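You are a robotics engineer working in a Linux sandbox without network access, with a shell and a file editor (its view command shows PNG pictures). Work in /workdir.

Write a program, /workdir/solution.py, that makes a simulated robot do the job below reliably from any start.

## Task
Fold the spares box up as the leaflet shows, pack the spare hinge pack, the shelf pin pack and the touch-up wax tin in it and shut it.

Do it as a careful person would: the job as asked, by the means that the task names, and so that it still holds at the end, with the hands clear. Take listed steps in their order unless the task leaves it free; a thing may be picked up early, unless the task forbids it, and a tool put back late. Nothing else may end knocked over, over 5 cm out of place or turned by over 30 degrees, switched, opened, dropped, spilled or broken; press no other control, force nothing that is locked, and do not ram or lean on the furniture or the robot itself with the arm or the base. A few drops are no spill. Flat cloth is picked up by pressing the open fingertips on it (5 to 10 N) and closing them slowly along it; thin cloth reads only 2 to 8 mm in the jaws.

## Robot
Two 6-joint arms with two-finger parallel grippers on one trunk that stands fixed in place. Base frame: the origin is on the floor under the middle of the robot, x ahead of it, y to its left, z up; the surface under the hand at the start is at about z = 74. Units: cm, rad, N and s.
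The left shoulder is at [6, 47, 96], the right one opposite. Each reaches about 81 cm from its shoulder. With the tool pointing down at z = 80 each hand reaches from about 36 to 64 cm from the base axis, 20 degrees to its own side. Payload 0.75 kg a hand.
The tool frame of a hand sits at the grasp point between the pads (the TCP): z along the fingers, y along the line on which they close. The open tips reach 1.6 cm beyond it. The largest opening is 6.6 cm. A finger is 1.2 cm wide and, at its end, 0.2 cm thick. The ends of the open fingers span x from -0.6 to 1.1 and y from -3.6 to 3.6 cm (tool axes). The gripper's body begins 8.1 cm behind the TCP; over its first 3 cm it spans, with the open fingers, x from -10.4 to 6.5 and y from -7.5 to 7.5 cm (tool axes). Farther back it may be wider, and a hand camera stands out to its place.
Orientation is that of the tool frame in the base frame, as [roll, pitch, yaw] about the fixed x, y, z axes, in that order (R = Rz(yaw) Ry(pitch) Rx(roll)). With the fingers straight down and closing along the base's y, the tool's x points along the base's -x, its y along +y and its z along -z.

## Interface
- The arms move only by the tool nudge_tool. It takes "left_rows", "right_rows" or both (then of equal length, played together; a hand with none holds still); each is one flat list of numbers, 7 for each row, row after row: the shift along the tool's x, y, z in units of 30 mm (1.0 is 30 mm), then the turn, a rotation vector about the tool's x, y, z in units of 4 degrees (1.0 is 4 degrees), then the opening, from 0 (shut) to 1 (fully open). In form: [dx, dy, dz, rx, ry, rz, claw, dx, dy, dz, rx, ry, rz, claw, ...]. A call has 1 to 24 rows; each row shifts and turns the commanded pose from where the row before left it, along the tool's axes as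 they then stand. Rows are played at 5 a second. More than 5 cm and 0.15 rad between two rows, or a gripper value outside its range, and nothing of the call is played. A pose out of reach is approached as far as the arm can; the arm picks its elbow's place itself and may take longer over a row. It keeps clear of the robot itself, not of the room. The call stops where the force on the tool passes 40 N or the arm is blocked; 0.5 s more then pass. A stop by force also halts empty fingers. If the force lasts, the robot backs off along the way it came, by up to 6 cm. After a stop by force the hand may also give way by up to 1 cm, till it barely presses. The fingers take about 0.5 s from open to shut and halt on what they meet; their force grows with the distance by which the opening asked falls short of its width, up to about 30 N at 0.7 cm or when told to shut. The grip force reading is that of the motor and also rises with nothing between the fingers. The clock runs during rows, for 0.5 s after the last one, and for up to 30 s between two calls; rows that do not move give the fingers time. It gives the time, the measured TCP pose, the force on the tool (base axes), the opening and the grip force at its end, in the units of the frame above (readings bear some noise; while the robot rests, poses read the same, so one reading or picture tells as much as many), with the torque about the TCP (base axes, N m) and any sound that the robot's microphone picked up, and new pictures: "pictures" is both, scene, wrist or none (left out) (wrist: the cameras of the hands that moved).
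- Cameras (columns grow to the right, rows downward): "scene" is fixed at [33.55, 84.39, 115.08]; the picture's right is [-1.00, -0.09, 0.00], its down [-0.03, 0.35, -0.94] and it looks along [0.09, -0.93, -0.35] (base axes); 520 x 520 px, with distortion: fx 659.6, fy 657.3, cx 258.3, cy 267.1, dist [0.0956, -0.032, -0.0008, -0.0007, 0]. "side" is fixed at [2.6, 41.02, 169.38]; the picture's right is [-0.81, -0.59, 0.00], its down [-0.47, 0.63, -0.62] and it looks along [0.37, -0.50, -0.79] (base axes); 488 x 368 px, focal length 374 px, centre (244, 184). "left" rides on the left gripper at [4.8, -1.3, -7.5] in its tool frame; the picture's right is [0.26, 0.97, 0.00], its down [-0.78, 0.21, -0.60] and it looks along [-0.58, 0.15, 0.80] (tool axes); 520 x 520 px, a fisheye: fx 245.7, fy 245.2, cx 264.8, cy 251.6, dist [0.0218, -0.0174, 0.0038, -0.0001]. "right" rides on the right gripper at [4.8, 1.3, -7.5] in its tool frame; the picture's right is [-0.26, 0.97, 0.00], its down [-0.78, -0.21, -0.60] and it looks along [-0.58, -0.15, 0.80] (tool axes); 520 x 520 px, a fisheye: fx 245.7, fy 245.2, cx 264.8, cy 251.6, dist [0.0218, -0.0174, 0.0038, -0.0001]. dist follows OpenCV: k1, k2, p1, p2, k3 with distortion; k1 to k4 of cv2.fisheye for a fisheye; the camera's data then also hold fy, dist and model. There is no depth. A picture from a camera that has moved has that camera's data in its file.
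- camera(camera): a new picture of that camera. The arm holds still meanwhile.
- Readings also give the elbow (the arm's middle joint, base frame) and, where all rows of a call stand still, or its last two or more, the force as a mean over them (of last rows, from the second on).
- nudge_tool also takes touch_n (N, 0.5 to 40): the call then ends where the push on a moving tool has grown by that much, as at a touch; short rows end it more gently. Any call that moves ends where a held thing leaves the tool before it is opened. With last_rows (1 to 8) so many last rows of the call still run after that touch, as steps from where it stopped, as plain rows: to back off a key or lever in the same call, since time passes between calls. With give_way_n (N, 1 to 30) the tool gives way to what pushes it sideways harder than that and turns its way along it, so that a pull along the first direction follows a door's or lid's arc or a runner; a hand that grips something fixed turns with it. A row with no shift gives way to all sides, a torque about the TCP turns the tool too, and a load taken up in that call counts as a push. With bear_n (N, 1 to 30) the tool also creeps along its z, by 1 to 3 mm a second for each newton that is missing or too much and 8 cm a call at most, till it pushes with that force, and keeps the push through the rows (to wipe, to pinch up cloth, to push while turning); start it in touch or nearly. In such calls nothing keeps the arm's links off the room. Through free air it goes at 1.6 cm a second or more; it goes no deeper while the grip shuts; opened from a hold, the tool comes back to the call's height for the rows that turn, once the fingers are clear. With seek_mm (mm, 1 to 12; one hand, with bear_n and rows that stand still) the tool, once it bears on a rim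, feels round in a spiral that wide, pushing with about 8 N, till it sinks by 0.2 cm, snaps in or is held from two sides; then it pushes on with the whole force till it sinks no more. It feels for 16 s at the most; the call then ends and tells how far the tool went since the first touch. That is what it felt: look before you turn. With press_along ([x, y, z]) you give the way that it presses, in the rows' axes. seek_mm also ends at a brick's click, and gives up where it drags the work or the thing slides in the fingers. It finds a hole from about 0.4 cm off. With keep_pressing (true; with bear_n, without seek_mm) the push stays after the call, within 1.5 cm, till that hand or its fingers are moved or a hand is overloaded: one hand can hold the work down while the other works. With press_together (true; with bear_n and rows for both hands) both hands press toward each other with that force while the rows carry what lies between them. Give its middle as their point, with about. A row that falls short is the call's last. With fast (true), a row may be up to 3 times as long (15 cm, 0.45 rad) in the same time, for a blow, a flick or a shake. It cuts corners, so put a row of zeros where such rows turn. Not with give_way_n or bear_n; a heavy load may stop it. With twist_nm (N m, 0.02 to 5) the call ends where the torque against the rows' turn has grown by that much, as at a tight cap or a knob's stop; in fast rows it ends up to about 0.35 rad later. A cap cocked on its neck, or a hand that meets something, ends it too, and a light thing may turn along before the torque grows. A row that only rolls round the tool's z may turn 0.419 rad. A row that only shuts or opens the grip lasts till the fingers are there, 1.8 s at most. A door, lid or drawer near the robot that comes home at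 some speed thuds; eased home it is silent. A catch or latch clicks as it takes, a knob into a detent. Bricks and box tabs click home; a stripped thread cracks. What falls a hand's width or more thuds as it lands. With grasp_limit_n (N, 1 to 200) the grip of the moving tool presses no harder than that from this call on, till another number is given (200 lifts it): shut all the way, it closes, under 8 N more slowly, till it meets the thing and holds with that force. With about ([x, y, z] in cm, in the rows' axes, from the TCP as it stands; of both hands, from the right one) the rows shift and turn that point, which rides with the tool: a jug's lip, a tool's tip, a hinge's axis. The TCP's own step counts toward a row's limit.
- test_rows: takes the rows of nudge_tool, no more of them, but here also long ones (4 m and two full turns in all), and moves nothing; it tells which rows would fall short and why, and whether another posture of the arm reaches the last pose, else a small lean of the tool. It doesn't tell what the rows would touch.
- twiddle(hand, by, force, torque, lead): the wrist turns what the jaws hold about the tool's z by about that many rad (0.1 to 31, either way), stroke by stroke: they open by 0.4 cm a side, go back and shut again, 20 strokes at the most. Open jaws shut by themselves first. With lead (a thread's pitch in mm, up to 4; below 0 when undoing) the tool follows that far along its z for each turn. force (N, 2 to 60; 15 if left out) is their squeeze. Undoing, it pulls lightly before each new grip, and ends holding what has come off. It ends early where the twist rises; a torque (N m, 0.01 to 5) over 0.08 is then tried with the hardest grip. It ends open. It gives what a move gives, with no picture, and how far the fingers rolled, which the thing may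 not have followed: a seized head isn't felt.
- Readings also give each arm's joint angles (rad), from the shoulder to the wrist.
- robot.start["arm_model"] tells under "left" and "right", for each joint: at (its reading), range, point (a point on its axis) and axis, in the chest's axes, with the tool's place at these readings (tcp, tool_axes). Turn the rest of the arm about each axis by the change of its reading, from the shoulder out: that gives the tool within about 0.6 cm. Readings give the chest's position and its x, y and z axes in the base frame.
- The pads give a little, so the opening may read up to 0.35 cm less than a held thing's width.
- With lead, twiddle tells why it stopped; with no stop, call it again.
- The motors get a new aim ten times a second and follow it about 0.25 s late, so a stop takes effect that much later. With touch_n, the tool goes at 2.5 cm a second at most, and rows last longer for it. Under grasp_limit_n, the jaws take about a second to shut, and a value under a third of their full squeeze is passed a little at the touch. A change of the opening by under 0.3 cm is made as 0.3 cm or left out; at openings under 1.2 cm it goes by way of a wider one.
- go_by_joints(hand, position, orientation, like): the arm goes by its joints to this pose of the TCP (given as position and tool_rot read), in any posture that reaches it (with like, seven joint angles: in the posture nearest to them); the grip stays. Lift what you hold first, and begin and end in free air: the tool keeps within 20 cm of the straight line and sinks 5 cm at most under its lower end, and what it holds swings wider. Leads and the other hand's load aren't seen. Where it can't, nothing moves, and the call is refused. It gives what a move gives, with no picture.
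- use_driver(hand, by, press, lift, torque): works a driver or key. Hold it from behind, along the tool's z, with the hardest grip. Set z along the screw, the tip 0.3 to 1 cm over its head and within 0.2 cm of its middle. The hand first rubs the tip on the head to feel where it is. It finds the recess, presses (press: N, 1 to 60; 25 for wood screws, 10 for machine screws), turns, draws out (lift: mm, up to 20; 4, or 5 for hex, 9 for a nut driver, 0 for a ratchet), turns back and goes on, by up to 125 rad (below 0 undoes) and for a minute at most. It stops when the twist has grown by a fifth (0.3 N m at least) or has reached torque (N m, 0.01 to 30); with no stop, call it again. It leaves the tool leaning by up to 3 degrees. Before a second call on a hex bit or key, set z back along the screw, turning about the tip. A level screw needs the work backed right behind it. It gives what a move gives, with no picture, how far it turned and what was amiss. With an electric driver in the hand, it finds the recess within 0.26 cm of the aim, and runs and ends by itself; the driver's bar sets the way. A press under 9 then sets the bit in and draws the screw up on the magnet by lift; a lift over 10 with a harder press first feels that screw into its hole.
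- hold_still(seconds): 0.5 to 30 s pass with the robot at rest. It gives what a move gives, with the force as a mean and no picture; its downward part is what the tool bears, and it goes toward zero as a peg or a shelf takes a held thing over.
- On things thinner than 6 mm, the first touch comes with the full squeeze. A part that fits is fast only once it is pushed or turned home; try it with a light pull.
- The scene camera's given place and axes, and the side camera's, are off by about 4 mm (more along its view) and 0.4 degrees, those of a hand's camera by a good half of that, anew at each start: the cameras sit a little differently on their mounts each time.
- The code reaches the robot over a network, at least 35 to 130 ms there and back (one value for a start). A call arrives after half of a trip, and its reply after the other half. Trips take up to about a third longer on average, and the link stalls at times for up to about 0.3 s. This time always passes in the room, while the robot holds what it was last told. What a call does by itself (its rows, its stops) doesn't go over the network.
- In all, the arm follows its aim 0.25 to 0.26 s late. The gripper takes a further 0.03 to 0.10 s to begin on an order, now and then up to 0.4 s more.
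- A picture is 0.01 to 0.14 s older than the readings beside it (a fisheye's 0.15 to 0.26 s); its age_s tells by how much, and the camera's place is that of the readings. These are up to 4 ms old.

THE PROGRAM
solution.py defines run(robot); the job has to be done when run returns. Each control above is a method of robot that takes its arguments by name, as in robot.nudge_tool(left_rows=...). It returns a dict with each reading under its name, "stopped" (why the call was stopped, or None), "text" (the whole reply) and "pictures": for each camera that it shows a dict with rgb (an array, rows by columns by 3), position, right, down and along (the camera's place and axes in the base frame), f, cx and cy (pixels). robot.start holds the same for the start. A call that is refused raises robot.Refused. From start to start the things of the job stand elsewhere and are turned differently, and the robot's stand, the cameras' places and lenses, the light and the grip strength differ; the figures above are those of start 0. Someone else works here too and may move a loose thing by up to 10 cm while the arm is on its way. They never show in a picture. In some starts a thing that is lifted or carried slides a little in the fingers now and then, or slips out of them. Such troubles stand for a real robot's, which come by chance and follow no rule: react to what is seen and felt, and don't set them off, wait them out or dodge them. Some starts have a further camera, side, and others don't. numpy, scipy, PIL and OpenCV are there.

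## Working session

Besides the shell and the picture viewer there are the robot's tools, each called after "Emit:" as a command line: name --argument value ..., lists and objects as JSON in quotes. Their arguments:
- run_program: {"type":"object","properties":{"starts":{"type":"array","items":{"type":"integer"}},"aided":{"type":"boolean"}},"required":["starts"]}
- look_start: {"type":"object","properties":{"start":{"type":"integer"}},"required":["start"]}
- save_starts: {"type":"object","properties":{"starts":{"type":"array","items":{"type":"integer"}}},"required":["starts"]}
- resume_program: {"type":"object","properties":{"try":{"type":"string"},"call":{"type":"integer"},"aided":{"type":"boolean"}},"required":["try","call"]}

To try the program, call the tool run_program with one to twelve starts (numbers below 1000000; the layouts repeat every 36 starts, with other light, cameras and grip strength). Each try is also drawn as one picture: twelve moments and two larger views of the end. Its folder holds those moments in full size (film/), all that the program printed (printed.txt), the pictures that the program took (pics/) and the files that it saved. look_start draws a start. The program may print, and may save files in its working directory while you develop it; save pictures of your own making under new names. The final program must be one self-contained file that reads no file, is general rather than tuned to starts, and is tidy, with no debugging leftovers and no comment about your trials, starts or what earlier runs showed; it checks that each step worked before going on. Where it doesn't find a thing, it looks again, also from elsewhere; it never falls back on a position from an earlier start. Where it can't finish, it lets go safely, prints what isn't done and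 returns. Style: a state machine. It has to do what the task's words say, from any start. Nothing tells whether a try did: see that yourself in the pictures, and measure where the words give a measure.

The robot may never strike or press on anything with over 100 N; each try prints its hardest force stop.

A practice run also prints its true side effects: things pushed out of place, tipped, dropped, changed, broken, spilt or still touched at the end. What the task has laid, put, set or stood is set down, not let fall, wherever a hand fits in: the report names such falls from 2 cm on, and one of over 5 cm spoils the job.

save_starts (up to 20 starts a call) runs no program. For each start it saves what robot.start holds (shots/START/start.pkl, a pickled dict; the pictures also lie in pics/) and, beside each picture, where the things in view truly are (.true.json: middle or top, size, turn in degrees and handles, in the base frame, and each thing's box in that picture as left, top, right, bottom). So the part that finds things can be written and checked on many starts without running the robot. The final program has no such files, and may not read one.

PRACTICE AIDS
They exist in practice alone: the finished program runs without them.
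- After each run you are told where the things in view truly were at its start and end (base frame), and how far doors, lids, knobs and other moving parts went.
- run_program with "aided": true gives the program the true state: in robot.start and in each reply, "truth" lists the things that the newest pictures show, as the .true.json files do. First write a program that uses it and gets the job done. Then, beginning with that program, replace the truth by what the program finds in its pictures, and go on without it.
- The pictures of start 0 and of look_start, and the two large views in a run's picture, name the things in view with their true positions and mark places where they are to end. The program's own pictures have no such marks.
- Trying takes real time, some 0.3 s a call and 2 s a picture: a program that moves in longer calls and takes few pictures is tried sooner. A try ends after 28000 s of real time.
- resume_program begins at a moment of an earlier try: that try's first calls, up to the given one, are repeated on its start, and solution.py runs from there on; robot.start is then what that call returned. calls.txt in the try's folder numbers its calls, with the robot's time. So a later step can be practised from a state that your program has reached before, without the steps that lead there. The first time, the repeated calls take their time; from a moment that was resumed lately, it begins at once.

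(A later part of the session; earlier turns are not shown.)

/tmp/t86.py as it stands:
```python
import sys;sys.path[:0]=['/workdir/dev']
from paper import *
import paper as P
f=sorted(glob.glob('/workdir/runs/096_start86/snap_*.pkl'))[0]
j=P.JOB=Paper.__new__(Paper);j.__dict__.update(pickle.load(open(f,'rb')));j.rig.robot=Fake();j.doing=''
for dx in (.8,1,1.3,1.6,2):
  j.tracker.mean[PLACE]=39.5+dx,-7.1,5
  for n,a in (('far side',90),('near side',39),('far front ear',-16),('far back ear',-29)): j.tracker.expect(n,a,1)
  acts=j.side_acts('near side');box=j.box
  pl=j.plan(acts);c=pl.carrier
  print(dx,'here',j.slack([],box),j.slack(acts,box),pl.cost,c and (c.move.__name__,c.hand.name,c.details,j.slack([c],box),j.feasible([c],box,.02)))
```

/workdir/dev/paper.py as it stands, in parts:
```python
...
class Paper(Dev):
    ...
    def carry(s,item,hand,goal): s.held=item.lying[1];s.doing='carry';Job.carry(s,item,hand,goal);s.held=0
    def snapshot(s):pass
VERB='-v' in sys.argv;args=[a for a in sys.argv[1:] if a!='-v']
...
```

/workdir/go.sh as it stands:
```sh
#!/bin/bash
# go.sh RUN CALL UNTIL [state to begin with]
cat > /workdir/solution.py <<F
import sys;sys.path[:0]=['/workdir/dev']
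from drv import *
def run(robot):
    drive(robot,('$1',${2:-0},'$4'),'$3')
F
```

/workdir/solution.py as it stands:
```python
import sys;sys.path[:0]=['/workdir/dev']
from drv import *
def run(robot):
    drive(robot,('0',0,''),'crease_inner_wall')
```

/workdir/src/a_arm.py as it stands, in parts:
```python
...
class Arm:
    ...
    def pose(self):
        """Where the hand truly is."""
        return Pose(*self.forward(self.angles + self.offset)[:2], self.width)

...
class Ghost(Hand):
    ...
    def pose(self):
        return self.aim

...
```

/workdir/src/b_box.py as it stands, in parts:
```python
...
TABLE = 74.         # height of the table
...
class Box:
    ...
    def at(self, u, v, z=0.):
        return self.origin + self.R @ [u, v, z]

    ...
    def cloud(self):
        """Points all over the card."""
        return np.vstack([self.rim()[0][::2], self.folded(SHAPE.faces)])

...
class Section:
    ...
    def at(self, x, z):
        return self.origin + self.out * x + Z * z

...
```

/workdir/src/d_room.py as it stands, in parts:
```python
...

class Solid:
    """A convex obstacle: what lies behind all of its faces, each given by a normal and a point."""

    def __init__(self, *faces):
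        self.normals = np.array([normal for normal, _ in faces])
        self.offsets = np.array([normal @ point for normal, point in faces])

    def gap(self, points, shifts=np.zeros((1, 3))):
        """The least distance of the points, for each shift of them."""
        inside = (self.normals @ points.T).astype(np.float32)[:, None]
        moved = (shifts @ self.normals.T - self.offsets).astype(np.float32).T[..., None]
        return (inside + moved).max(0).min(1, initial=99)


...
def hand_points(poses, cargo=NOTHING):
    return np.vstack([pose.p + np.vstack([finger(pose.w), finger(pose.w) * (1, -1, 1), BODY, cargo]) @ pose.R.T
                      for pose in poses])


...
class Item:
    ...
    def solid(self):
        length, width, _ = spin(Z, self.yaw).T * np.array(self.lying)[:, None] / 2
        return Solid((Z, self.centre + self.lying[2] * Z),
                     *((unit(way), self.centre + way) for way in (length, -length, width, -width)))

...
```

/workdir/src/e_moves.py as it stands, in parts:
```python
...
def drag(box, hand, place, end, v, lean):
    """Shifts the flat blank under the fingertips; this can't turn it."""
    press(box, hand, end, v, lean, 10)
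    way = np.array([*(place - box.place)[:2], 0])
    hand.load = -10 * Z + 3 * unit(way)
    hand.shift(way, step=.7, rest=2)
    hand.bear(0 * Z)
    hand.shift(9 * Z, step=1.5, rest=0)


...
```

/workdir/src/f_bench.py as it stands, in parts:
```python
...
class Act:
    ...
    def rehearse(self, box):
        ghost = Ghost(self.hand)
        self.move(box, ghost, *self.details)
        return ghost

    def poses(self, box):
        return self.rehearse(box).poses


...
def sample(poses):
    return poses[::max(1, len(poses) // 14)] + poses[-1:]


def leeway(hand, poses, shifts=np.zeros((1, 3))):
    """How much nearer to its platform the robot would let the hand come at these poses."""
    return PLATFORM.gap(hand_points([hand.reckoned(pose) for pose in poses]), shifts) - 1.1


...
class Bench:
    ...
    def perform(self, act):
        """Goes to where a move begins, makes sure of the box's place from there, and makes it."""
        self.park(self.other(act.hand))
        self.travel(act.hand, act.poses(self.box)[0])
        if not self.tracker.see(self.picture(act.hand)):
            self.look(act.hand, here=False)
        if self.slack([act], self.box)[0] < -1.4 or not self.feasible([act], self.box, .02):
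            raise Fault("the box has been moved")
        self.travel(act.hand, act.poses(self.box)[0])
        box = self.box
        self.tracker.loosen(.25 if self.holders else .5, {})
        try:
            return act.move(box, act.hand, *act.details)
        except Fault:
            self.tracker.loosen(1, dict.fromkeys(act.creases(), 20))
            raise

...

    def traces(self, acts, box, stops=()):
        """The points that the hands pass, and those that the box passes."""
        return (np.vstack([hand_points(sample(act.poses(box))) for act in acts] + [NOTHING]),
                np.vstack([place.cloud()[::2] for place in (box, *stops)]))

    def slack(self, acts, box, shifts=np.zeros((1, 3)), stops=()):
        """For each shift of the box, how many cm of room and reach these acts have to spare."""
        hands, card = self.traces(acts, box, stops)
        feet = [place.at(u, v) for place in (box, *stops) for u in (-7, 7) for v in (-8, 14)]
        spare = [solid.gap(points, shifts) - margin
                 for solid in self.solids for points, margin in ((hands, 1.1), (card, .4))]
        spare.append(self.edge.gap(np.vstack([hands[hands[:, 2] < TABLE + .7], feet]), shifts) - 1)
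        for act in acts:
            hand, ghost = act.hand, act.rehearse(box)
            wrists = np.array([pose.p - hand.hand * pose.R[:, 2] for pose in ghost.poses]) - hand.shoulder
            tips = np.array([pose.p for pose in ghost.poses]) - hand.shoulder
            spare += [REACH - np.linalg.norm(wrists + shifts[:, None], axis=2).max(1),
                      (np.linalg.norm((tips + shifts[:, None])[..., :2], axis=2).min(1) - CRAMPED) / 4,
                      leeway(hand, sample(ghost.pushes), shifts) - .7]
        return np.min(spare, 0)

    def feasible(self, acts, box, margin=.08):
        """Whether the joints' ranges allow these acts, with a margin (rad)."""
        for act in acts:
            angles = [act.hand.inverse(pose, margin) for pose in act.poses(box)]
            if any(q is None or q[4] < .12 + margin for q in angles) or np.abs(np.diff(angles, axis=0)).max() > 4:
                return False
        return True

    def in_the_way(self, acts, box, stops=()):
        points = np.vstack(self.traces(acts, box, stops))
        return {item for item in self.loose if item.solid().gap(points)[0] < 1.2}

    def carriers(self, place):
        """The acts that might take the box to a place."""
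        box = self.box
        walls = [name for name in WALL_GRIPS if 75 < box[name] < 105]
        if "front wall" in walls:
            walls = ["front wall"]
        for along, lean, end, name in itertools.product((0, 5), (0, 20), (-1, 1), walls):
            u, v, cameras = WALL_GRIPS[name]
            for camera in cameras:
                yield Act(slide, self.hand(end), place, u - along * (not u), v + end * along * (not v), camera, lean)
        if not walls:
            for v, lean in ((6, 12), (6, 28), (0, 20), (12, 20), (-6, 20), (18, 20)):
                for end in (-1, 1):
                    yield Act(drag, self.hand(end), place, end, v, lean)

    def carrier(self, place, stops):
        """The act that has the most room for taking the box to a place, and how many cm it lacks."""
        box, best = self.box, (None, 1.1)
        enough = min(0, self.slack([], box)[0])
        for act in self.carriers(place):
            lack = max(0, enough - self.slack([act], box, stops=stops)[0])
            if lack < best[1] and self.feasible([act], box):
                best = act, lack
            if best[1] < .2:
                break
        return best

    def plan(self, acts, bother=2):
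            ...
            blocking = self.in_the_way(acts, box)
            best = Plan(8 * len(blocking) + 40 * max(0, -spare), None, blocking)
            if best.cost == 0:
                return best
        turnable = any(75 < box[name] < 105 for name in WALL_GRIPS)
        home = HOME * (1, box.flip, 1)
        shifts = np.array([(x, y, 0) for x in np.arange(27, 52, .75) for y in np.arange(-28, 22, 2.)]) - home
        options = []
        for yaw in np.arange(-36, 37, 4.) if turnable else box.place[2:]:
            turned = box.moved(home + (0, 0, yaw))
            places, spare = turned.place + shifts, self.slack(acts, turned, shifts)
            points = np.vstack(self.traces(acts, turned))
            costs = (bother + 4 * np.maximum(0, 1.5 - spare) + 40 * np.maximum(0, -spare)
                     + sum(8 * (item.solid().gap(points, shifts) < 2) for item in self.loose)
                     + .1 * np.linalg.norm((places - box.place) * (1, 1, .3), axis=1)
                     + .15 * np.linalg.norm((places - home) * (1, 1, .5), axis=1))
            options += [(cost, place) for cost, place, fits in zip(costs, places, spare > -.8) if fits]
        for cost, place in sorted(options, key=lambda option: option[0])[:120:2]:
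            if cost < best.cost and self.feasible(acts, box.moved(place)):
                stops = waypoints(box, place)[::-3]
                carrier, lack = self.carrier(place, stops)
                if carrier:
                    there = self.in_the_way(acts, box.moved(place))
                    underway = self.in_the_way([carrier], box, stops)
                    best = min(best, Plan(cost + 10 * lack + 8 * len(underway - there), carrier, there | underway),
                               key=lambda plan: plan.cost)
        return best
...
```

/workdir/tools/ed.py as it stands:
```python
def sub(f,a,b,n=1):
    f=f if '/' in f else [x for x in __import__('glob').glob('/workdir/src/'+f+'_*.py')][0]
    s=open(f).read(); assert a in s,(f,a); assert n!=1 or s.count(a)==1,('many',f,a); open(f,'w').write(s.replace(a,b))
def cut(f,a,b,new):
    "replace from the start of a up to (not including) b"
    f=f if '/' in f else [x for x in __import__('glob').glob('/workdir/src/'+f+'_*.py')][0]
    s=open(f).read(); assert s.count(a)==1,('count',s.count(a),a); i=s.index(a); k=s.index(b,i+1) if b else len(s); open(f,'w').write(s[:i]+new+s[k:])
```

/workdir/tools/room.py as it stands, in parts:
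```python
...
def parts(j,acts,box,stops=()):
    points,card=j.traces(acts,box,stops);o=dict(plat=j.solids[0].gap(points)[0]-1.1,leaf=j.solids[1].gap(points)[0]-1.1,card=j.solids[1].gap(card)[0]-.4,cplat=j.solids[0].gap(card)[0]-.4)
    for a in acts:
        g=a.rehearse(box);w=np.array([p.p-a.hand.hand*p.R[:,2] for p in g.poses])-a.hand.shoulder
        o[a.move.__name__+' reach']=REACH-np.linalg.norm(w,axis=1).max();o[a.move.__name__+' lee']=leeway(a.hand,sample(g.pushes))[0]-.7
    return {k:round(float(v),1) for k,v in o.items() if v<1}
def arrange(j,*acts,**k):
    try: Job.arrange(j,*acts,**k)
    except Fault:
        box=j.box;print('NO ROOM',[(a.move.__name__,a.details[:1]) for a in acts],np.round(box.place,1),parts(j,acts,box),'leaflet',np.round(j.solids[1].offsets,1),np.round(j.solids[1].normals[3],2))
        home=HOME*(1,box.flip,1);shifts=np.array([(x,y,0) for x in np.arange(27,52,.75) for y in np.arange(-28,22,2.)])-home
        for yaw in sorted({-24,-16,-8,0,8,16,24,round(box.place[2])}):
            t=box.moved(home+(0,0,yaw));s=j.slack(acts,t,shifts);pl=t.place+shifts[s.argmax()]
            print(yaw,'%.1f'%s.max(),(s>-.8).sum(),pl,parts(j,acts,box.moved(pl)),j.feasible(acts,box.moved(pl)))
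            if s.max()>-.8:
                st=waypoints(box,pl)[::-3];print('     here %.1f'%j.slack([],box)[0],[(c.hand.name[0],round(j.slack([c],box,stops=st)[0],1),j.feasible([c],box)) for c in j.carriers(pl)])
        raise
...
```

```bash
cd /workdir && PYTHONPATH=tools python3 - <<'E'
from ed import *
cut('f','    def traces(self','    def feasible(self','''    def traces(self, acts, box, stops=()):
        """The points that the hands and the box pass."""
        return np.vstack([hand_points(sample(act.poses(box))) for act in acts]
                         + [place.cloud()[::2] for place in (box, *stops)])

    def box_slack(self, boxes, shifts=STILL):
        """For each shift of them, how many cm of room and table these boxes have to spare."""
        card = np.vstack([box.cloud()[::2] for box in boxes])
        feet = np.array([box.at(u, v) for box in boxes for u in (-7, 7) for v in (-8, 14)])
        return np.min([solid.gap(card, shifts) - .4 for solid in self.solids] + [self.edge.gap(feet, shifts) - 1], 0)

    def hand_slack(self, act, box, shifts=STILL):
        """For each shift of the box, how many cm of room and reach the hand has to spare in an act."""
        hand, ghost = act.hand, act.rehearse(box)
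        points = hand_points(sample(ghost.poses))
        tips = np.array([pose.p for pose in ghost.poses]) - hand.shoulder + shifts[:, None]
        wrists = tips - hand.hand * np.array([pose.R[:, 2] for pose in ghost.poses])
        return np.min([*(solid.gap(points, shifts) - 1.1 for solid in self.solids),
                       self.edge.gap(points[points[:, 2] < TABLE + .7], shifts) - 1,
                       REACH - np.linalg.norm(wrists, axis=2).max(1),
                       (np.linalg.norm(tips[..., :2], axis=2).min(1) - CRAMPED) / 4,
                       leeway(hand, sample(ghost.pushes), shifts) - .7], 0)

    def slack(self, acts, box, shifts=STILL):
        return np.min([self.box_slack([box], shifts), *(self.hand_slack(act, box, shifts) for act in acts)], 0)

''')
sub('f','''        points = np.vstack(self.traces(acts, box, stops))
''','''        points = self.traces(acts, box, stops)
''')
sub('f','''            points = np.vstack(self.traces(acts, turned))
''','''            points = self.traces(acts, turned)
''')
sub('f','''        if self.slack([act], self.box)[0] < -1.4 or not''','''        if self.hand_slack(act, self.box)[0] < -1.4 or not''')
sub('f','''def leeway(hand, poses, shifts=np.zeros((1, 3))):''','''def leeway(hand, poses, shifts=STILL):''')
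sub('d','''    def gap(self, points, shifts=np.zeros((1, 3))):''','''    def gap(self, points, shifts=STILL):''')
sub('d','''class Solid:''','''STILL = np.zeros((1, 3))


class Solid:''')
sub('f','''        if not walls:
            for v, lean''','''        if box["front wall"] < 15 and place[2] == box.place[2]:
            for v, lean''')
sub('f','''        box, best = self.box, (None, 1.1)
        enough = min(0, self.slack([], box)[0])
        for act in self.carriers(place):
            lack = max(0, enough - self.slack([act], box, stops=stops)[0])
''','''        box, best = self.box, (None, 1.1)
        squeeze = max(0, min(0, self.box_slack([box])[0]) - self.box_slack(stops)[0])
        for act in self.carriers(place):
            lack = max(squeeze, -self.hand_slack(act, box)[0])
''')
sub('f','''        for yaw in np.arange(-36, 37, 4.) if turnable else box.place[2:]:
''','''        for yaw in {box.place[2], *range(-36, 37, 4) * turnable}:
''')
sub('f','''        for cost, place in sorted(options, key=lambda option: option[0])[:120:2]:
''','''        options.sort(key=lambda option: option[0])
        unturned = [(cost, place) for cost, place in options[120:] if place[2] == box.place[2]]
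        for cost, place in options[:120:2] + unturned[:20:2]:
''')
sub('f','''{box.place[2], *range(-36, 37, 4) * turnable}''','''[box.place[2], *range(-36, 37, 4)] if turnable else box.place[2:]''')
sub('e','''"""Shifts the flat blank under the fingertips; this can't turn it."""''','''"""Shifts the box under the fingertips; this can't turn it."""''')
E
grep -n "def moved" -A6 src/b_box.py; grep -n "slack(" src/*.py | cut -c1-150; sed -i 's/(.8,1,1.3,1.6,2)/(.4,.8,1.3,2,3)/; s/j.slack(\[c\],box)/j.hand_slack(c,box)/' /tmp/t86.py; time python3 /tmp/t86.py
```

```text
111:    def moved(self, place):
112-        return Box(place, self.angles.values(), self.flip)
113-
114-    def bent(self, angles):
115-        return Box(self.place, {**self.angles, **angles}.values(), self.flip)
116-
117-    def at(self, u, v, z=0.):
src/f_bench.py:220:        if self.hand_slack(act, self.box)[0] < -1.4 or not self.feasible([act], self.box, .02):
src/f_bench.py:250:    def box_slack(self, boxes, shifts=STILL):
src/f_bench.py:256:    def hand_slack(self, act, box, shifts=STILL):
src/f_bench.py:268:    def slack(self, acts, box, shifts=STILL):
src/f_bench.py:269:        return np.min([self.box_slack([box], shifts), *(self.hand_slack(act, box, shifts) for act in acts)], 0)
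src/f_bench.py:301:        squeeze = max(0, min(0, self.box_slack([box])[0]) - self.box_slack(stops)[0])
src/f_bench.py:303:            lack = max(squeeze, -self.hand_slack(act, box)[0])
src/f_bench.py:314:        spare = self.slack(acts, box)[0]
src/f_bench.py:326:            places, spare = turned.place + shifts, self.slack(acts, turned, shifts)
src/g_job.py:148:            if not attempt or self.slack([act], self.box)[0] < -.8:
0.4 here [-0.07] [-0.07] 2.9942476749420166 None
0.8 here [-0.45] [-0.45] 4.7758170534544275 ('drag', 'right', (array([ 38.25, -10.  ,   5.  ]), -1, 6, 12), array([4.78]), True)
1.3 here [-0.93] [-0.93] 4.806843298605825 ('drag', 'right', (array([ 38.25, -10.  ,   5.  ]), -1, 6, 12), array([4.47]), True)
2 here [-1.59] [-1.59] 4.856250569808276 ('drag', 'right', (array([ 38.25, -10.  ,   5.  ]), -1, 6, 12), array([4.02]), True)
3 here [-1.84] [-1.84] 4.935190570418308 ('drag', 'right', (array([ 38.25, -10.  ,   5.  ]), -1, 6, 12), array([3.37]), True)
real	0m10.307s
user	0m8.762s
sys	0m1.703s
```

```bash
cd /workdir && nproc; sed -i 's/points,card=j.traces(acts,box,stops);/points=np.vstack([hand_points(sample(a.poses(box))) for a in acts]);card=box.cloud();/; s/round(j.slack(\[c\],box,stops=st)\[0\],1)/round(j.hand_slack(c,box)[0],1)/' tools/room.py; ls runs/*/snap_*_sides.pkl | awk -F/ '{print $2}' | sort -u | tr '\n' ' '
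```

```text
2
054_start21 054_start35 055_start35 059_start35 062_start35 071_start12 071_start21 071_start25 071_start32 072_start10 072_start20 072_start3 072_start32 073_start1 073_start14 073_start22 073_start3 073_start31 073_start34 073_start8 075_start36 084_start37 084_start43 084_start47 084_start55 084_start62 084_start69 087_start64 087_start66 092_start49 092_start51 092_start54 092_start59 092_start60 096_start86 
```

```bash
cd /workdir && export OMP_NUM_THREADS=1 OPENBLAS_NUM_THREADS=1; cat > tools/papers.sh <<'E'
#!/bin/bash
export OMP_NUM_THREADS=1 OPENBLAS_NUM_THREADS=1
mkdir -p /tmp/pp; rm -f /tmp/pp/*
printf "%s\n" "$@" | xargs -P2 -I{} sh -c 'python3 /workdir/tools/room.py {} > /tmp/pp/{} 2>&1'
for r in "$@"; do echo "$r drags $(grep -c drag /tmp/pp/$r) slides $(grep -c 'slide' /tmp/pp/$r) aside $(grep -c aside /tmp/pp/$r) $(grep 'end #' /tmp/pp/$r)"; grep -h '!!\|FAULT\|Error\|NO ROOM' /tmp/pp/$r | grep -v 'break_wall_top hands\|fold_over hands 1' | cut -c1-200; done
E
chmod +x tools/papers.sh; time tools/papers.sh 071_start12 071_start21 071_start25 072_start32 072_start10 072_start20 073_start1 073_start22 073_start31 073_start34 073_start8 075_start36 084_start37 084_start43 084_start47 084_start55 084_start62 084_start69 087_start64 087_start66 092_start49 092_start51 092_start54 092_start59 092_start60 096_start86
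```

```text
071_start12 drags 0 slides 5 aside 0    end #690 t=1468 pics 117 cpu 20 [39. -6. -4.]
071_start21 drags 1 slides 9 aside 1    end #779 t=1611 pics 131 cpu 26 [34.5 -8.  -4. ]
071_start25 drags 0 slides 3 aside 0    end #665 t=1420 pics 112 cpu 18 [38.2 -6.  -4. ]
072_start32 drags 0 slides 5 aside 1    end #711 t=1499 pics 121 cpu 19 [36.8 -6.  -8. ]
072_start10 drags 1 slides 5 aside 1    end #724 t=1539 pics 123 cpu 22 [39. -6. -4.]
072_start20 drags 1 slides 4 aside 1    end #721 t=1543 pics 121 cpu 18 [34.5  0.  -4. ]
073_start1 drags 4 slides 5 aside 2    end #775 t=1622 pics 130 cpu 36 [39.8 -6.   0. ]
073_start22 drags 1 slides 6 aside 1    end #738 t=1560 pics 124 cpu 23 [39. -6.  0.]
073_start31 drags 0 slides 6 aside 0    end #621 t=1271 pics 110 cpu 21 [33. -8.  4.]
   FAULT in pack the spare hinge pack isn't in the box ['pack:314']
073_start34 drags 1 slides 2 aside 2    end #706 t=1511 pics 118 cpu 16 [40.5 -6.   4. ]
073_start8 drags 2 slides 2 aside 1    end #708 t=1530 pics 119 cpu 18 [38.2 -4.   0. ]
075_start36 drags 1 slides 4 aside 0    end #699 t=1503 pics 116 cpu 19 [39. -6. -4.]
084_start37 drags 4 slides 5 aside 2    end #778 t=1626 pics 130 cpu 43 [38.2 -6.  -4. ]
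084_start43 drags 1 slides 6 aside 0    end #714 t=1519 pics 121 cpu 24 [38.2 -6.  -8. ]
084_start47 drags 1 slides 6 aside 2    end #751 t=1607 pics 127 cpu 28 [39. -6. -4.]
084_start55 drags 1 slides 2 aside 0    end #675 t=1468 pics 114 cpu 15 [38.2 -4.   0. ]
084_start62 drags 0 slides 6 aside 1    end #723 t=1507 pics 123 cpu 26 [37.5 -8.  -8. ]
084_start69 drags 1 slides 3 aside 1    end #701 t=1506 pics 119 cpu 19 [39. -6. -4.]
087_start64 drags 1 slides 8 aside 2    end #779 t=1639 pics 130 cpu 65 [38.2 -6.  -4. ]
087_start66 drags 0 slides 8 aside 0    end #728 t=1530 pics 123 cpu 34 [39. -6. -4.]
092_start49 drags 1 slides 4 aside 0    end #693 t=1480 pics 116 cpu 22 [39. -6. -4.]
092_start51 drags 1 slides 7 aside 0    end #650 t=1319 pics 113 cpu 24 [36.8 -6.   4. ]
   FAULT in pack the spare hinge pack isn't in the box ['pack:314']
092_start54 drags 0 slides 4 aside 0    end #677 t=1454 pics 113 cpu 23 [39. -6. -4.]
092_start59 drags 1 slides 5 aside 0    end #708 t=1501 pics 118 cpu 22 [37.5 -6.   0. ]
092_start60 drags 0 slides 8 aside 0    end #734 t=1557 pics 123 cpu 31 [38.2 -6.  -8. ]
096_start86 drags 2 slides 5 aside 0    end #716 t=1492 pics 121 cpu 33 [39. -6. -4.]
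real	5m50.540s
user	10m17.145s
sys	0m52.362s
```

```bash
cd /workdir && sed -i 's/    def snapshot(s):pass/    def snapshot(s):pass\n    def in_box(s,item,view): return True/' dev/paper.py; cat tools/forces.py; ./go.sh 0 0 pack
```

```text
"python3 tools/forces.py RUN... : the biggest force readings, with the move and the distance from the shoulder"
import sys;sys.path[:0]=['/workdir/dev']
from drv import *
from collections import defaultdict
S=defaultdict(list)
for d in sorted(sum((glob.glob('/workdir/runs/'+a+'*') for a in sys.argv[1:]),[])):
    L=pickle.load(open(d+'/log.pkl','rb'));lines=open(d+'/trace.txt').read().split('\n');n0=int(re.search(r'#(\d+)','\n'.join(lines))[1])
    marks=[(int(m[1]),m[2]) for m in(re.match(r'#(\d+) (\w+ . ?\w*)',l) for l in lines) if m]
    for i,e in enumerate(L,n0+1):
        if 'arms' not in e: continue
        for h in('left','right'):
            f=np.linalg.norm(e['r'][h+'_force']);p=e['arms'][h]['pose'].p;dist=np.hypot(p[0]-6,abs(47*(1 if h=='left' else -1)-p[1]))
            mv=([m for n,m in marks if n<i and m.split()[1]==h[0]] or ['survey'])[-1];mv=' '.join(mv.split()[::2])
            if 'force on the tool' in (e['r']['stopped'] or '') and h in e['r']['stopped']: print('STOP',d[14:],i,mv,'d%.0f'%dist,np.round(e['r'][h+'_force']))
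            S[mv].append((f,dist))
for k,v in S.items():
    v=np.array(v);v=v[v[:,0].argsort()[::-1]][:5];print(k,*['%.0f@%.0f'%tuple(x) for x in v])
```

Emit:
run_program --starts '[84,85,94,87]' --aided true

```text
start 84: the program ran to its end; ended at 1509 s after 700 calls; force stops 0; side effects: none; picture: runs/097_start84/film.png
truly, at the start (base frame, cm): spares box middle [36.3, -12.0, 74.1], turned 1.0 degrees; spare hinge pack middle [52.5, -31.2, 75.2], turned 58.0 degrees; spares box inside top [36.3, -11.8, 74.3], turned 1.0 degrees; shelf pin pack middle [34.6, -37.8, 75.1], turned -33.0 degrees; touch-up wax tin middle [53.0, 34.8, 75.2], turned -87.0 degrees; spares box back wall middle [36.1, -0.6, 74.1], turned to -0.0 degrees (shut 90.0, open 0.0); spares box lid middle [35.8, 10.1, 74.1], turned to 0.0 degrees (shut 90.0, open 0.0); spares box left back ear middle [23.8, -1.0, 74.1], turned to 0.0 degrees (shut 90.0, open 0.0); spares box left lid wing middle [24.6, 10.2, 74.1], turned to 0.0 degrees (shut 90.0, open 0.0); spares box right back ear middle [48.4, -0.4, 74.1], turned to 0.0 degrees (shut 90.0, open 0.0); spares box right lid wing middle [47.1, 10.7, 74.1], turned to 0.0 degrees (shut 90.0, open 0.0); spares box lid flap middle [35.6, 20.5, 74.1], turned to 0.0 degrees (shut 90.0, open 0.0); spares box inner wall middle [36.7, -29.2, 74.1], turned to -0.0 degrees (shut 90.0, open 0.0); spares box left side middle [24.0, -12.3, 74.1], turned to 0.0 degrees (shut 90.0, open 0.0); spares box wall top middle [36.7, -26.3, 74.1], turned to -0.0 degrees (shut 90.0, open 0.0); spares box right side middle [48.6, -11.7, 74.1], turned to 0.0 degrees (shut 90.0, open 0.0)
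truly, at the end (base frame, cm): spares box middle [38.0, -7.1, 74.1], turned -5.0 degrees; spare hinge pack middle [52.5, -31.2, 75.2], turned 58.0 degrees; shelf pin pack middle [34.6, -37.8, 75.1], turned -33.0 degrees; touch-up wax tin middle [53.0, 34.8, 75.2], turned -87.0 degrees; spares box lid flap middle [40.9, 23.8, 77.9], turned to 63.3 degrees (shut 90.0, open 0.0); spares box back wall middle [39.0, 4.2, 74.4], turned to 5.2 degrees (shut 90.0, open 0.0); spares box lid middle [40.1, 14.9, 75.3], turned to -0.8 degrees (shut 90.0, open 0.0); spares box left back ear middle [32.1, 2.0, 76.8], turned to 86.5 degrees (shut 90.0, open 0.0); spares box right back ear middle [45.5, 0.8, 76.8], turned to 85.3 degrees (shut 90.0, open 0.0); spares box right lid wing middle [49.1, 14.2, 77.3], turned to 93.7 degrees (shut 90.0, open 0.0); spares box left lid wing middle [31.1, 15.9, 77.3], turned to 94.1 degrees (shut 90.0, open 0.0); spares box left side middle [28.4, -6.2, 76.8], turned to 89.8 degrees (shut 90.0, open 0.0); spares box right side middle [47.6, -8.0, 76.8], turned to 89.4 degrees (shut 90.0, open 0.0); spares box wall top middle [37.2, -15.4, 79.5], turned to 82.3 degrees (shut 90.0, open 0.0); spares box inner wall middle [37.2, -15.0, 76.9], turned to 96.9 degrees (shut 90.0, open 0.0); spares box front wall middle [37.2, -15.7, 76.8], turned to 89.5 degrees (shut 90.0, open 0.0)
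truly, parts that move: spares box back wall turns from 90 (shut) to 0 (open) degrees: -0 at the start, -0.4 to 85.9 on the way, 5.2 at the end; spares box lid turns from 90 (shut) to 0 (open) degrees: 0 at the start, -4.5 to 8 on the way, -0.8 at the end; spares box left back ear turns from 90 (shut) to 0 (open) degrees: 0 at the start, -50.5 to 146.2 on the way, 86.5 at the end; spares box left lid wing turns from 90 (shut) to 0 (open) degrees: 0 at the start, 0 to 157.1 on the way, 94.1 at the end; spares box right back ear turns from 90 (shut) to 0 (open) degrees: 0 at the start, -28.3 to 144.4 on the way, 85.3 at the end; spares box right lid wing turns from 90 (shut) to 0 (open) degrees: 0 at the start, 0 to 157.3 on the way, 93.7 at the end; spares box lid flap turns from 90 (shut) to 0 (open) degrees: 0 at the start, -12.1 to 123.8 on the way, 63.3 at the end; spares box inner wall turns from 90 (shut) to 0 (open) degrees: -0 at the start, -0 to 109.3 on the way, 96.9 at the end
END 700 102 gap 180

start 85: the program ran to its end; ended at 1733 s after 885 calls; force stops 0; side effects: none; picture: runs/097_start85/film.png
truly, at the start (base frame, cm): spares box middle [43.3, -8.9, 74.1], turned 15.0 degrees; spare hinge pack middle [54.2, -34.3, 75.2], turned 38.0 degrees; spares box inside top [43.2, -8.7, 74.3], turned 15.0 degrees; shelf pin pack middle [30.1, -32.2, 75.1], turned 115.0 degrees; touch-up wax tin middle [41.2, 35.4, 75.2], turned 143.0 degrees; spares box lid middle [37.5, 12.5, 74.1], turned to 0.0 degrees (shut 90.0, open 0.0); spares box back wall middle [40.3, 2.0, 74.1], turned to -0.0 degrees (shut 90.0, open 0.0); spares box left lid wing middle [26.6, 9.9, 74.1], turned to 0.0 degrees (shut 90.0, open 0.0); spares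 box left back ear middle [28.5, -1.2, 74.1], turned to 0.0 degrees (shut 90.0, open 0.0); spares box lid flap middle [34.8, 22.5, 74.1], turned to 0.0 degrees (shut 90.0, open 0.0); spares box right lid wing middle [48.3, 15.7, 74.1], turned to 0.0 degrees (shut 90.0, open 0.0); spares box right back ear middle [52.2, 5.2, 74.1], turned to 0.0 degrees (shut 90.0, open 0.0); spares box left side middle [31.4, -12.1, 74.1], turned to 0.0 degrees (shut 90.0, open 0.0); spares box left front ear middle [34.3, -23.0, 74.1], turned to -0.0 degrees (shut 90.0, open 0.0); spares box right side middle [55.2, -5.7, 74.1], turned to 0.0 degrees (shut 90.0, open 0.0); spares box front wall middle [46.2, -19.8, 74.1], turned to -0.0 degrees (shut 90.0, open 0.0)
truly, at the end (base frame, cm): spares box middle [40.0, -8.2, 74.1], turned -6.0 degrees; spare hinge pack middle [54.2, -34.3, 75.2], turned 38.0 degrees; spares box inside top [40.0, -8.0, 74.3], turned -6.0 degrees; shelf pin pack middle [30.1, -32.2, 75.1], turned 115.0 degrees; touch-up wax tin middle [42.4, 50.8, 75.2], turned 143.0 degrees; spares box lid flap middle [43.0, 22.4, 78.9], turned to 66.1 degrees (shut 90.0, open 0.0); spares box back wall middle [41.1, 3.1, 74.5], turned to 7.7 degrees (shut 90.0, open 0.0); spares box lid middle [42.2, 13.8, 75.8], turned to -0.8 degrees (shut 90.0, open 0.0); spares box left back ear middle [34.1, 1.1, 76.8], turned to 83.9 degrees (shut 90.0, open 0.0); spares box right back ear middle [47.5, -0.4, 76.8], turned to 87.7 degrees (shut 90.0, open 0.0); spares box right lid wing middle [51.1, 12.9, 77.9], turned to 95.5 degrees (shut 90.0, open 0.0); spares box left lid wing middle [33.1, 14.8, 77.9], turned to 91.3 degrees (shut 90.0, open 0.0); spares box right side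 middle [49.6, -9.1, 76.8], turned to 89.2 degrees (shut 90.0, open 0.0); spares box left side middle [30.4, -7.2, 76.8], turned to 89.4 degrees (shut 90.0, open 0.0); spares box wall top middle [39.2, -16.5, 79.5], turned to 82.3 degrees (shut 90.0, open 0.0); spares box inner wall middle [39.2, -16.1, 76.9], turned to 96.8 degrees (shut 90.0, open 0.0)
truly, parts that move: spares box lid turns from 90 (shut) to 0 (open) degrees: 0 at the start, -2.7 to 7.5 on the way, -0.8 at the end; spares box back wall turns from 90 (shut) to 0 (open) degrees: -0 at the start, -0.6 to 85.5 on the way, 7.7 at the end; spares box left lid wing turns from 90 (shut) to 0 (open) degrees: 0 at the start, 0 to 152.9 on the way, 91.3 at the end; spares box left back ear turns from 90 (shut) to 0 (open) degrees: 0 at the start, -53.2 to 142.3 on the way, 83.9 at the end; spares box lid flap turns from 90 (shut) to 0 (open) degrees: 0 at the start, -12.9 to 128.1 on the way, 66.1 at the end; spares box right lid wing turns from 90 (shut) to 0 (open) degrees: 0 at the start, 0 to 159.9 on the way, 95.5 at the end; spares box right back ear turns from 90 (shut) to 0 (open) degrees: 0 at the start, -25.5 to 148.2 on the way, 87.7 at the end; spares box left side turns from 90 (shut) to 0 (open) degrees: 0 at the start, 0 to 153.2 on the way, 89.4 at the end
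sides: the box won't go where there is room
lid_flaps: no free way for the right hand to [42. 13. 83.]
END 885 130 gap 181

start 94: the program ran to its end; ended at 1538 s after 730 calls; force stops 0; side effects: none; picture: runs/097_start94/film.png
truly, at the start (base frame, cm): spares box middle [32.3, 0.8, 74.1], turned 7.0 degrees; spare hinge pack middle [55.3, -32.1, 75.2], turned 63.0 degrees; spares box inside top [32.3, 0.9, 74.3], turned 7.0 degrees; shelf pin pack middle [36.8, -28.2, 75.1], turned 85.0 degrees; touch-up wax tin middle [47.7, 35.8, 75.2], turned 12.0 degrees; spares box inner wall middle [34.5, -16.3, 74.1], turned to -0.0 degrees (shut 90.0, open 0.0); spares box wall top middle [34.1, -13.4, 74.1], turned to -0.0 degrees (shut 90.0, open 0.0); spares box front wall middle [33.7, -10.5, 74.1], turned to -0.0 degrees (shut 90.0, open 0.0); spares box back wall middle [30.8, 12.0, 74.1], turned to -0.0 degrees (shut 90.0, open 0.0); spares box right front ear middle [45.9, -8.8, 74.1], turned to -0.0 degrees (shut 90.0, open 0.0); spares box lid middle [29.5, 22.7, 74.1], turned to 0.0 degrees (shut 90.0, open 0.0); spares box right back ear middle [43.1, 13.5, 74.1], turned to 0.0 degrees (shut 90.0, open 0.0); spares box left front ear middle [21.5, -11.9, 74.1], turned to -0.0 degrees (shut 90.0, open 0.0); spares box right lid wing middle [40.6, 24.5, 74.1], turned to 0.0 degrees (shut 90.0, open 0.0); spares box left back ear middle [18.7, 10.4, 74.1], turned to 0.0 degrees (shut 90.0, open 0.0); spares box left lid wing middle [18.3, 21.6, 74.1], turned to 0.0 degrees (shut 90.0, open 0.0)
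truly, at the end (base frame, cm): spares box middle [38.8, -6.9, 74.1], turned -4.0 degrees; spare hinge pack middle [55.3, -32.1, 75.2], turned 63.0 degrees; spares box inside top [38.8, -6.7, 74.3], turned -4.0 degrees; shelf pin pack middle [35.5, -50.8, 75.1], turned 85.0 degrees; touch-up wax tin middle [47.7, 35.8, 75.2], turned 12.0 degrees; spares box lid flap middle [41.2, 24.0, 78.1], turned to 63.6 degrees (shut 90.0, open 0.0); spares box back wall middle [39.7, 4.4, 74.4], turned to 5.6 degrees (shut 90.0, open 0.0); spares box lid middle [40.5, 15.2, 75.3], turned to -0.8 degrees (shut 90.0, open 0.0); spares box left back ear middle [32.7, 2.2, 76.8], turned to 84.7 degrees (shut 90.0, open 0.0); spares box right back ear middle [46.2, 1.1, 76.8], turned to 86.0 degrees (shut 90.0, open 0.0); spares box left lid wing middle [31.5, 16.0, 77.4], turned to 93.8 degrees (shut 90.0, open 0.0); spares box right lid wing middle [49.7, 14.6, 77.4], turned to 91.2 degrees (shut 90.0, open 0.0); spares box left side middle [29.2, -6.1, 76.8], turned to 89.7 degrees (shut 90.0, open 0.0); spares box right side middle [48.4, -7.6, 76.8], turned to 89.4 degrees (shut 90.0, open 0.0); spares box wall top middle [38.1, -15.2, 79.5], turned to 81.8 degrees (shut 90.0, open 0.0); spares box inner wall middle [38.2, -14.8, 76.9], turned to 97.4 degrees (shut 90.0, open 0.0)
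truly, parts that move: spares box inner wall turns from 90 (shut) to 0 (open) degrees: -0 at the start, -0 to 109.5 on the way, 97.4 at the end; spares box wall top turns from 90 (shut) to 0 (open) degrees: -0 at the start, -0.4 to 107.6 on the way, 81.8 at the end; spares box front wall turns from 90 (shut) to 0 (open) degrees: -0 at the start, -0.4 to 90.5 on the way, 89.5 at the end; spares box back wall turns from 90 (shut) to 0 (open) degrees: -0 at the start, -0.4 to 84.8 on the way, 5.6 at the end; spares box right front ear turns from 90 (shut) to 0 (open) degrees: -0 at the start, -28.3 to 145.7 on the way, 89.6 at the end; spares box lid turns from 90 (shut) to 0 (open) degrees: 0 at the start, -1.5 to 7.5 on the way, -0.8 at the end; spares box right back ear turns from 90 (shut) to 0 (open) degrees: 0 at the start, -28.2 to 145.5 on the way, 86 at the end; spares box left front ear turns from 90 (shut) to 0 (open) degrees: -0 at the start, -39.2 to 142.6 on the way, 89.6 at the end
END 730 107 gap 180

start 87: the program ran to its end; ended at 1472 s after 725 calls; force stops 0; side effects: none; picture: runs/097_start87/film.png
truly, at the start (base frame, cm): spares box middle [41.2, -15.9, 74.1], turned 25.0 degrees; spare hinge pack middle [54.2, -40.2, 75.2], turned -63.0 degrees; spares box inside top [41.1, -15.7, 74.3], turned 25.0 degrees; shelf pin pack middle [30.0, -42.4, 75.1], turned 71.0 degrees; touch-up wax tin middle [48.4, 27.5, 75.2], turned 35.0 degrees; spares box lid middle [32.0, 4.2, 74.1], turned to 0.0 degrees (shut 90.0, open 0.0); spares box back wall middle [36.5, -5.6, 74.1], turned to -0.0 degrees (shut 90.0, open 0.0); spares box right lid wing middle [42.0, 9.3, 74.1], turned to 0.0 degrees (shut 90.0, open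 0.0); spares box right back ear middle [47.7, -0.5, 74.1], turned to 0.0 degrees (shut 90.0, open 0.0); spares box left lid wing middle [21.6, -0.1, 74.1], turned to 0.0 degrees (shut 90.0, open 0.0); spares box left back ear middle [25.3, -10.8, 74.1], turned to 0.0 degrees (shut 90.0, open 0.0); spares box left front ear middle [34.7, -31.2, 74.1], turned to -0.0 degrees (shut 90.0, open 0.0); spares box lid flap middle [27.6, 13.7, 74.1], turned to 0.0 degrees (shut 90.0, open 0.0); spares box inner wall middle [48.4, -31.5, 74.1], turned to -0.0 degrees (shut 90.0, open 0.0); spares box wall top middle [47.2, -28.9, 74.1], turned to -0.0 degrees (shut 90.0, open 0.0); spares box right side middle [52.4, -10.7, 74.1], turned to 0.0 degrees (shut 90.0, open 0.0)
truly, at the end (base frame, cm): spares box middle [36.7, -11.2, 74.1], turned 0.0 degrees; spare hinge pack middle [54.2, -40.2, 75.2], turned -63.0 degrees; spares box inside top [36.7, -11.1, 74.3], turned 0.0 degrees; shelf pin pack middle [30.0, -42.4, 75.1], turned 71.0 degrees; touch-up wax tin middle [48.4, 27.5, 75.2], turned 35.0 degrees; spares box lid flap middle [36.6, 19.9, 77.3], turned to 63.6 degrees (shut 90.0, open 0.0); spares box back wall middle [36.6, 0.1, 74.3], turned to 3.5 degrees (shut 90.0, open 0.0); spares box lid middle [36.6, 10.9, 74.9], turned to -0.8 degrees (shut 90.0, open 0.0); spares box right back ear middle [43.4, -2.7, 76.8], turned to 85.2 degrees (shut 90.0, open 0.0); spares box left back ear middle [29.9, -2.8, 76.8], turned to 87.4 degrees (shut 90.0, open 0.0); spares box right lid wing middle [45.8, 11.1, 76.9], turned to 90.0 degrees (shut 90.0, open 0.0); spares box left lid wing middle [27.5, 11.1, 76.9], turned to 91.4 degrees (shut 90.0, open 0.0); spares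 box left side middle [27.0, -11.2, 76.8], turned to 89.9 degrees (shut 90.0, open 0.0); spares box right side middle [46.3, -11.2, 76.8], turned to 89.4 degrees (shut 90.0, open 0.0); spares box wall top middle [36.7, -19.6, 79.5], turned to 83.0 degrees (shut 90.0, open 0.0); spares box inner wall middle [36.7, -19.2, 76.9], turned to 96.2 degrees (shut 90.0, open 0.0)
truly, parts that move: spares box lid turns from 90 (shut) to 0 (open) degrees: 0 at the start, -1.5 to 10.9 on the way, -0.8 at the end; spares box back wall turns from 90 (shut) to 0 (open) degrees: -0 at the start, -0.8 to 86.2 on the way, 3.5 at the end; spares box right lid wing turns from 90 (shut) to 0 (open) degrees: 0 at the start, 0 to 151.6 on the way, 90 at the end; spares box right back ear turns from 90 (shut) to 0 (open) degrees: 0 at the start, -27 to 145.6 on the way, 85.2 at the end; spares box left lid wing turns from 90 (shut) to 0 (open) degrees: 0 at the start, 0 to 153 on the way, 91.4 at the end; spares box left back ear turns from 90 (shut) to 0 (open) degrees: 0 at the start, -54.2 to 147.7 on the way, 87.4 at the end; spares box left front ear turns from 90 (shut) to 0 (open) degrees: -0 at the start, -54.2 to 141.9 on the way, 89.6 at the end; spares box lid flap turns from 90 (shut) to 0 (open) degrees: 0 at the start, -12.6 to 124.7 on the way, 63.6 at the end
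survey: no free way for the left hand to [ 39.   6. 106.]
survey: no free way for the left hand to [ 39.   6. 106.]
survey: no free way for the left hand to [ 39.   6. 106.]
survey: no free way for the left hand to [ 39.   6. 106.]
survey: no free way for the left hand to [ 39.   6. 106.]
END 725 102 gap 180
```

```bash
cd /workdir && head -24 runs/097_start87/trace.txt | cut -c1-220; head -30 runs/097_start87/calls.txt | awk '{printf "%s:%s:%s ",$1,$2,substr($4,1,3)}'; echo; grep -v "sight" runs/097_start85/trace.txt | cut -c1-120 | sed -n '2,75p'; grep FAULT runs/097_start85/trace.txt; python3 tools/forces.py 097
```

```text
== survey #0 t=0 
#3 FAULT no free way for the left hand to [ 39.   6. 106.] ['survey:102', 'sweep_table:374', 'travel:137', 'route:132']
== recover #3 t=3 
== survey #5 t=5 
#7 FAULT no free way for the left hand to [ 39.   6. 106.] ['survey:102', 'sweep_table:374', 'travel:137', 'route:132']
== recover #7 t=6 
== survey #9 t=8 
#11 FAULT no free way for the left hand to [ 39.   6. 106.] ['survey:102', 'sweep_table:374', 'travel:137', 'route:132']
== recover #11 t=10 
== survey #13 t=11 
#15 FAULT no free way for the left hand to [ 39.   6. 106.] ['survey:102', 'sweep_table:374', 'travel:137', 'route:132']
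== recover #15 t=13 
== survey #17 t=14 
#20 FAULT no free way for the left hand to [ 39.   6. 106.] ['survey:102', 'sweep_table:374', 'travel:137', 'route:132']
== recover #20 t=17 
== survey #22 t=19 
== sides #99 t=179  @40.7,-16.0,25 e-0.6,-0.1,-0
#99 drag r [ 40.5 -14.   24.6]
#112   look r 1p q0.86  @41.1,-14.3,25 e-0.6,-0.1,-0
#112 prise r near side
#129 prise r near side
#144 press l
#153 fold_over r
#171   look r 1p q0.85 ns=92/92 @42.6,-13.4,25 e-0.6,-0.2,-1
1:0.8:go_ 2:1.6:go_ 3:3.4:nud 4:4.2:go_ 5:5.0:go_ 6:5.7:go_ 7:6.5:go_ 8:7.3:go_ 9:8.1:go_ 10:8.8:go_ 11:9.6:go_ 12:10.4:go_ 13:11.2:go_ 14:11.9:go_ 15:12.7:go_ 16:13.5:go_ 17:14.3:go_ 18:15.1:go_ 19:15.8:go_ 20:17.0:nud 21:17.8:go_ 22:18.6:go_ 23:19.4:go_ 24:20.1:go_ 25:22.7:nud 26:23.9:nud 27:23.9:cam 28:27.2:nud 29:28.4:nud 30:28.4:cam 
== sides #79 t=161  @43.1,-9.0,15 e-0.3,-0.1,0
#79 drag r [39.8 -8.  15.2]
#92   look r 1p q0.92  @41.1,-8.4,15 e-0.3,0.0,-0
#92 drag r [40.5 -8.  14.9]
#104   look r 1p q0.92  @41.1,-8.3,15 e-0.3,0.0,-0
#104 drag r [40.5 -8.  14.9]
#116   look r 1p q0.92  @41.0,-8.3,15 e-0.3,0.0,-0
#116 drag r [40.5 -8.  14.9]
#128   look r 1p q0.92  @40.9,-8.2,15 e-0.3,0.0,-0
#128 drag r [40.5 -8.  14.9]
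#140   look r 1p q0.92  @41.0,-8.1,15 e-0.2,0.0,-0
#140 drag r [40.5 -8.  14.9]
#152   look r 1p q0.92  @40.9,-8.0,15 e-0.3,0.1,-0
#152 FAULT the box won't go where there is room ['sides:183', 'prise_up:149', 'arrange:364']
== recover #152 t=252  @40.9,-8.0,15 e-0.3,0.1,-0
#159   look l 1p q0.89  @41.0,-8.2,15 e-0.2,-0.1,-0
== sides #159 t=266  @41.0,-8.2,15 e-0.2,-0.1,-0
#159 drag r [40.5 -8.  14.9]
#173   look r 1p q0.92  @40.9,-8.0,15 e-0.3,-0.0,-0
#173 drag r [40.5 -8.  14.8]
#185   look r 1p q0.92  @40.8,-8.1,15 e-0.3,0.0,-0
#185 prise r near side
#202 prise r near side
#217 press l
#226 fold_over r
#241   look r 1p q0.83 ns=92/91 @42.8,-7.2,16 e-0.3,-0.1,-0
#244 slide r [35.2 -6.  -4. ]
#258   look r 1p q0.80  @35.4,-5.6,-4 e-0.3,0.1,0
#258 prise r far side
#272 prise r far side
#286 press l
#295 fold_over r
#316   look r 2p q0.83 fs=87/87 @34.5,-5.9,-6 e-0.3,-0.1,0
== crease_inner_wall #318 t=580 ns=90/89 nfe=-28/-28 nbe=-28/-28 fs=87/87 ffe=-12/-11 fbe=-30/-11 @34.5,-5.9,-6 e-0.4,-0
#318 slide r [36.8 -6.   0. ]
#331   look r 1p q0.82  @36.7,-5.8,0 e-0.3,-0.1,0
#331 prise r inner wall
#349 prise r inner wall
== ears #366 t=656 in=32/35 ns=90/90 nfe=-29/-28 nbe=-28/-28 fs=88/86 ffe=-11/-11 fbe=-30/-11 @36.8,-4.2,1 e-0.4,-0.1,0
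#366 aside touch-up wax tin
#383 clamp l
#395   look r 1p q0.87 ffe=-12/-11 @37.1,-4.3,1 e-0.3,0.0,0
#395 sweep_ear r
#408   look r 1p q0.75 ffe=87/87 @37.1,-4.3,1 e-0.4,0.0,0
#411 clamp l
#423   look r 1p q0.87 nfe=-28/-28 @37.2,-4.8,1 e-0.3,-0.1,0
#423 sweep_ear r
#441   look r 2p q0.85 nfe=87/86 @37.2,-4.8,1 e-0.4,-0.1,0
#444 clamp r
#459   look l 1p q0.90 fbe=-11/-11 @37.3,-4.9,2 e-0.3,-0.3,1
#459 sweep_ear l
#473   look l 1p q0.87 fbe=88/89 @37.3,-4.6,1 e-0.3,-0.1,0
#476 slide r [41.2 -4.   1.4]
#489   look r 1p q0.76  @41.3,-3.9,2 e-0.3,-0.1,0
#489 clamp r
#500   look l 1p q0.87 nbe=-21/-22 @41.4,-3.9,2 e-0.3,-0.2,-0
#500 sweep_ear l
#517   look l 2p q0.87 nbe=85/85 @41.5,-3.8,2 e-0.2,-0.1,-0
== front_wall #520 t=1000 in=35/34? ns=90/90 nfe=88/86 nbe=85/85 fs=88/87? ffe=90/87 fbe=88/88 @41.5,-3.8,2 e-0.3,-0.1,-
#520 slide r [38.2 -4.   0. ]
#533   look r 1p q0.75  @38.3,-3.9,-0 e-0.3,-0.0,-0
#533 press l
#542 lift_front_wall r
#554   look r 1p q0.78 fw=36/36 @38.3,-3.9,-0 e-0.3,-0.0,-0
#554 break_wall_top r
#570   look r 2p q0.86 fw=21/22 in=28/26 @38.4,-3.7,0 e-0.3,-0.1,0
#570 roll_wall_over r
#587 lock_wall r
#607   look r 2p q0.75 fw=91/90 @38.6,-3.6,1 e-0.3,-0.1,-0
== back_wall #607 t=1170 fw=91/90 top=80/81 in=100/98 ns=90/90 nfe=90/90 nbe=85/84 fs=89/90 ffe=90/90 fbe=89/88 @38.6,-3
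#607 prise l flap
#623 press r
#631 raise_back_wall l
#649   look l 1p q0.83 lid=1/-0? flap=17/18 @38.8,-3.9,1 e-0.3,-0.3,0
#152 FAULT the box won't go where there is room ['sides:183', 'prise_up:149', 'arrange:364']
#850 FAULT no free way for the right hand to [42. 13. 83.] ['lid_flaps:275', 'prise_up:155', 'strip:134', '__enter__:141', 'holding:234', 'perform:44', 'perform:217', 'travel:137', 'route:132']
survey 27@48 26@49 25@48 25@49 25@49
prise far 29@50 29@50 28@54 27@54 26@55
press 25@66 22@53 21@67 21@67 21@67
fold_over 27@49 24@50 24@50 23@49 22@50
slide 17@61 17@49 16@61 16@47 16@48
prise near 32@41 31@44 31@42 30@43 30@43
prise inner 28@42 27@41 27@40 27@40 26@41
clamp 27@46 27@46 27@46 27@46 26@46
sweep_ear 22@64 21@64 21@55 20@54 20@62
lift_front_wall 18@46 16@44 16@44 16@47 16@44
break_wall_top 24@45 20@44 19@44 16@44 15@45
roll_wall_over 16@44 15@48 14@45 14@48 14@46
prise flap 32@37 29@39 27@42 26@42 26@40
raise_back_wall 27@56 26@54 25@54 23@54 23@57
drag 19@56 18@56 18@56 18@56 18@56
lock_wall 21@48 18@48 17@48 17@47 15@45
```

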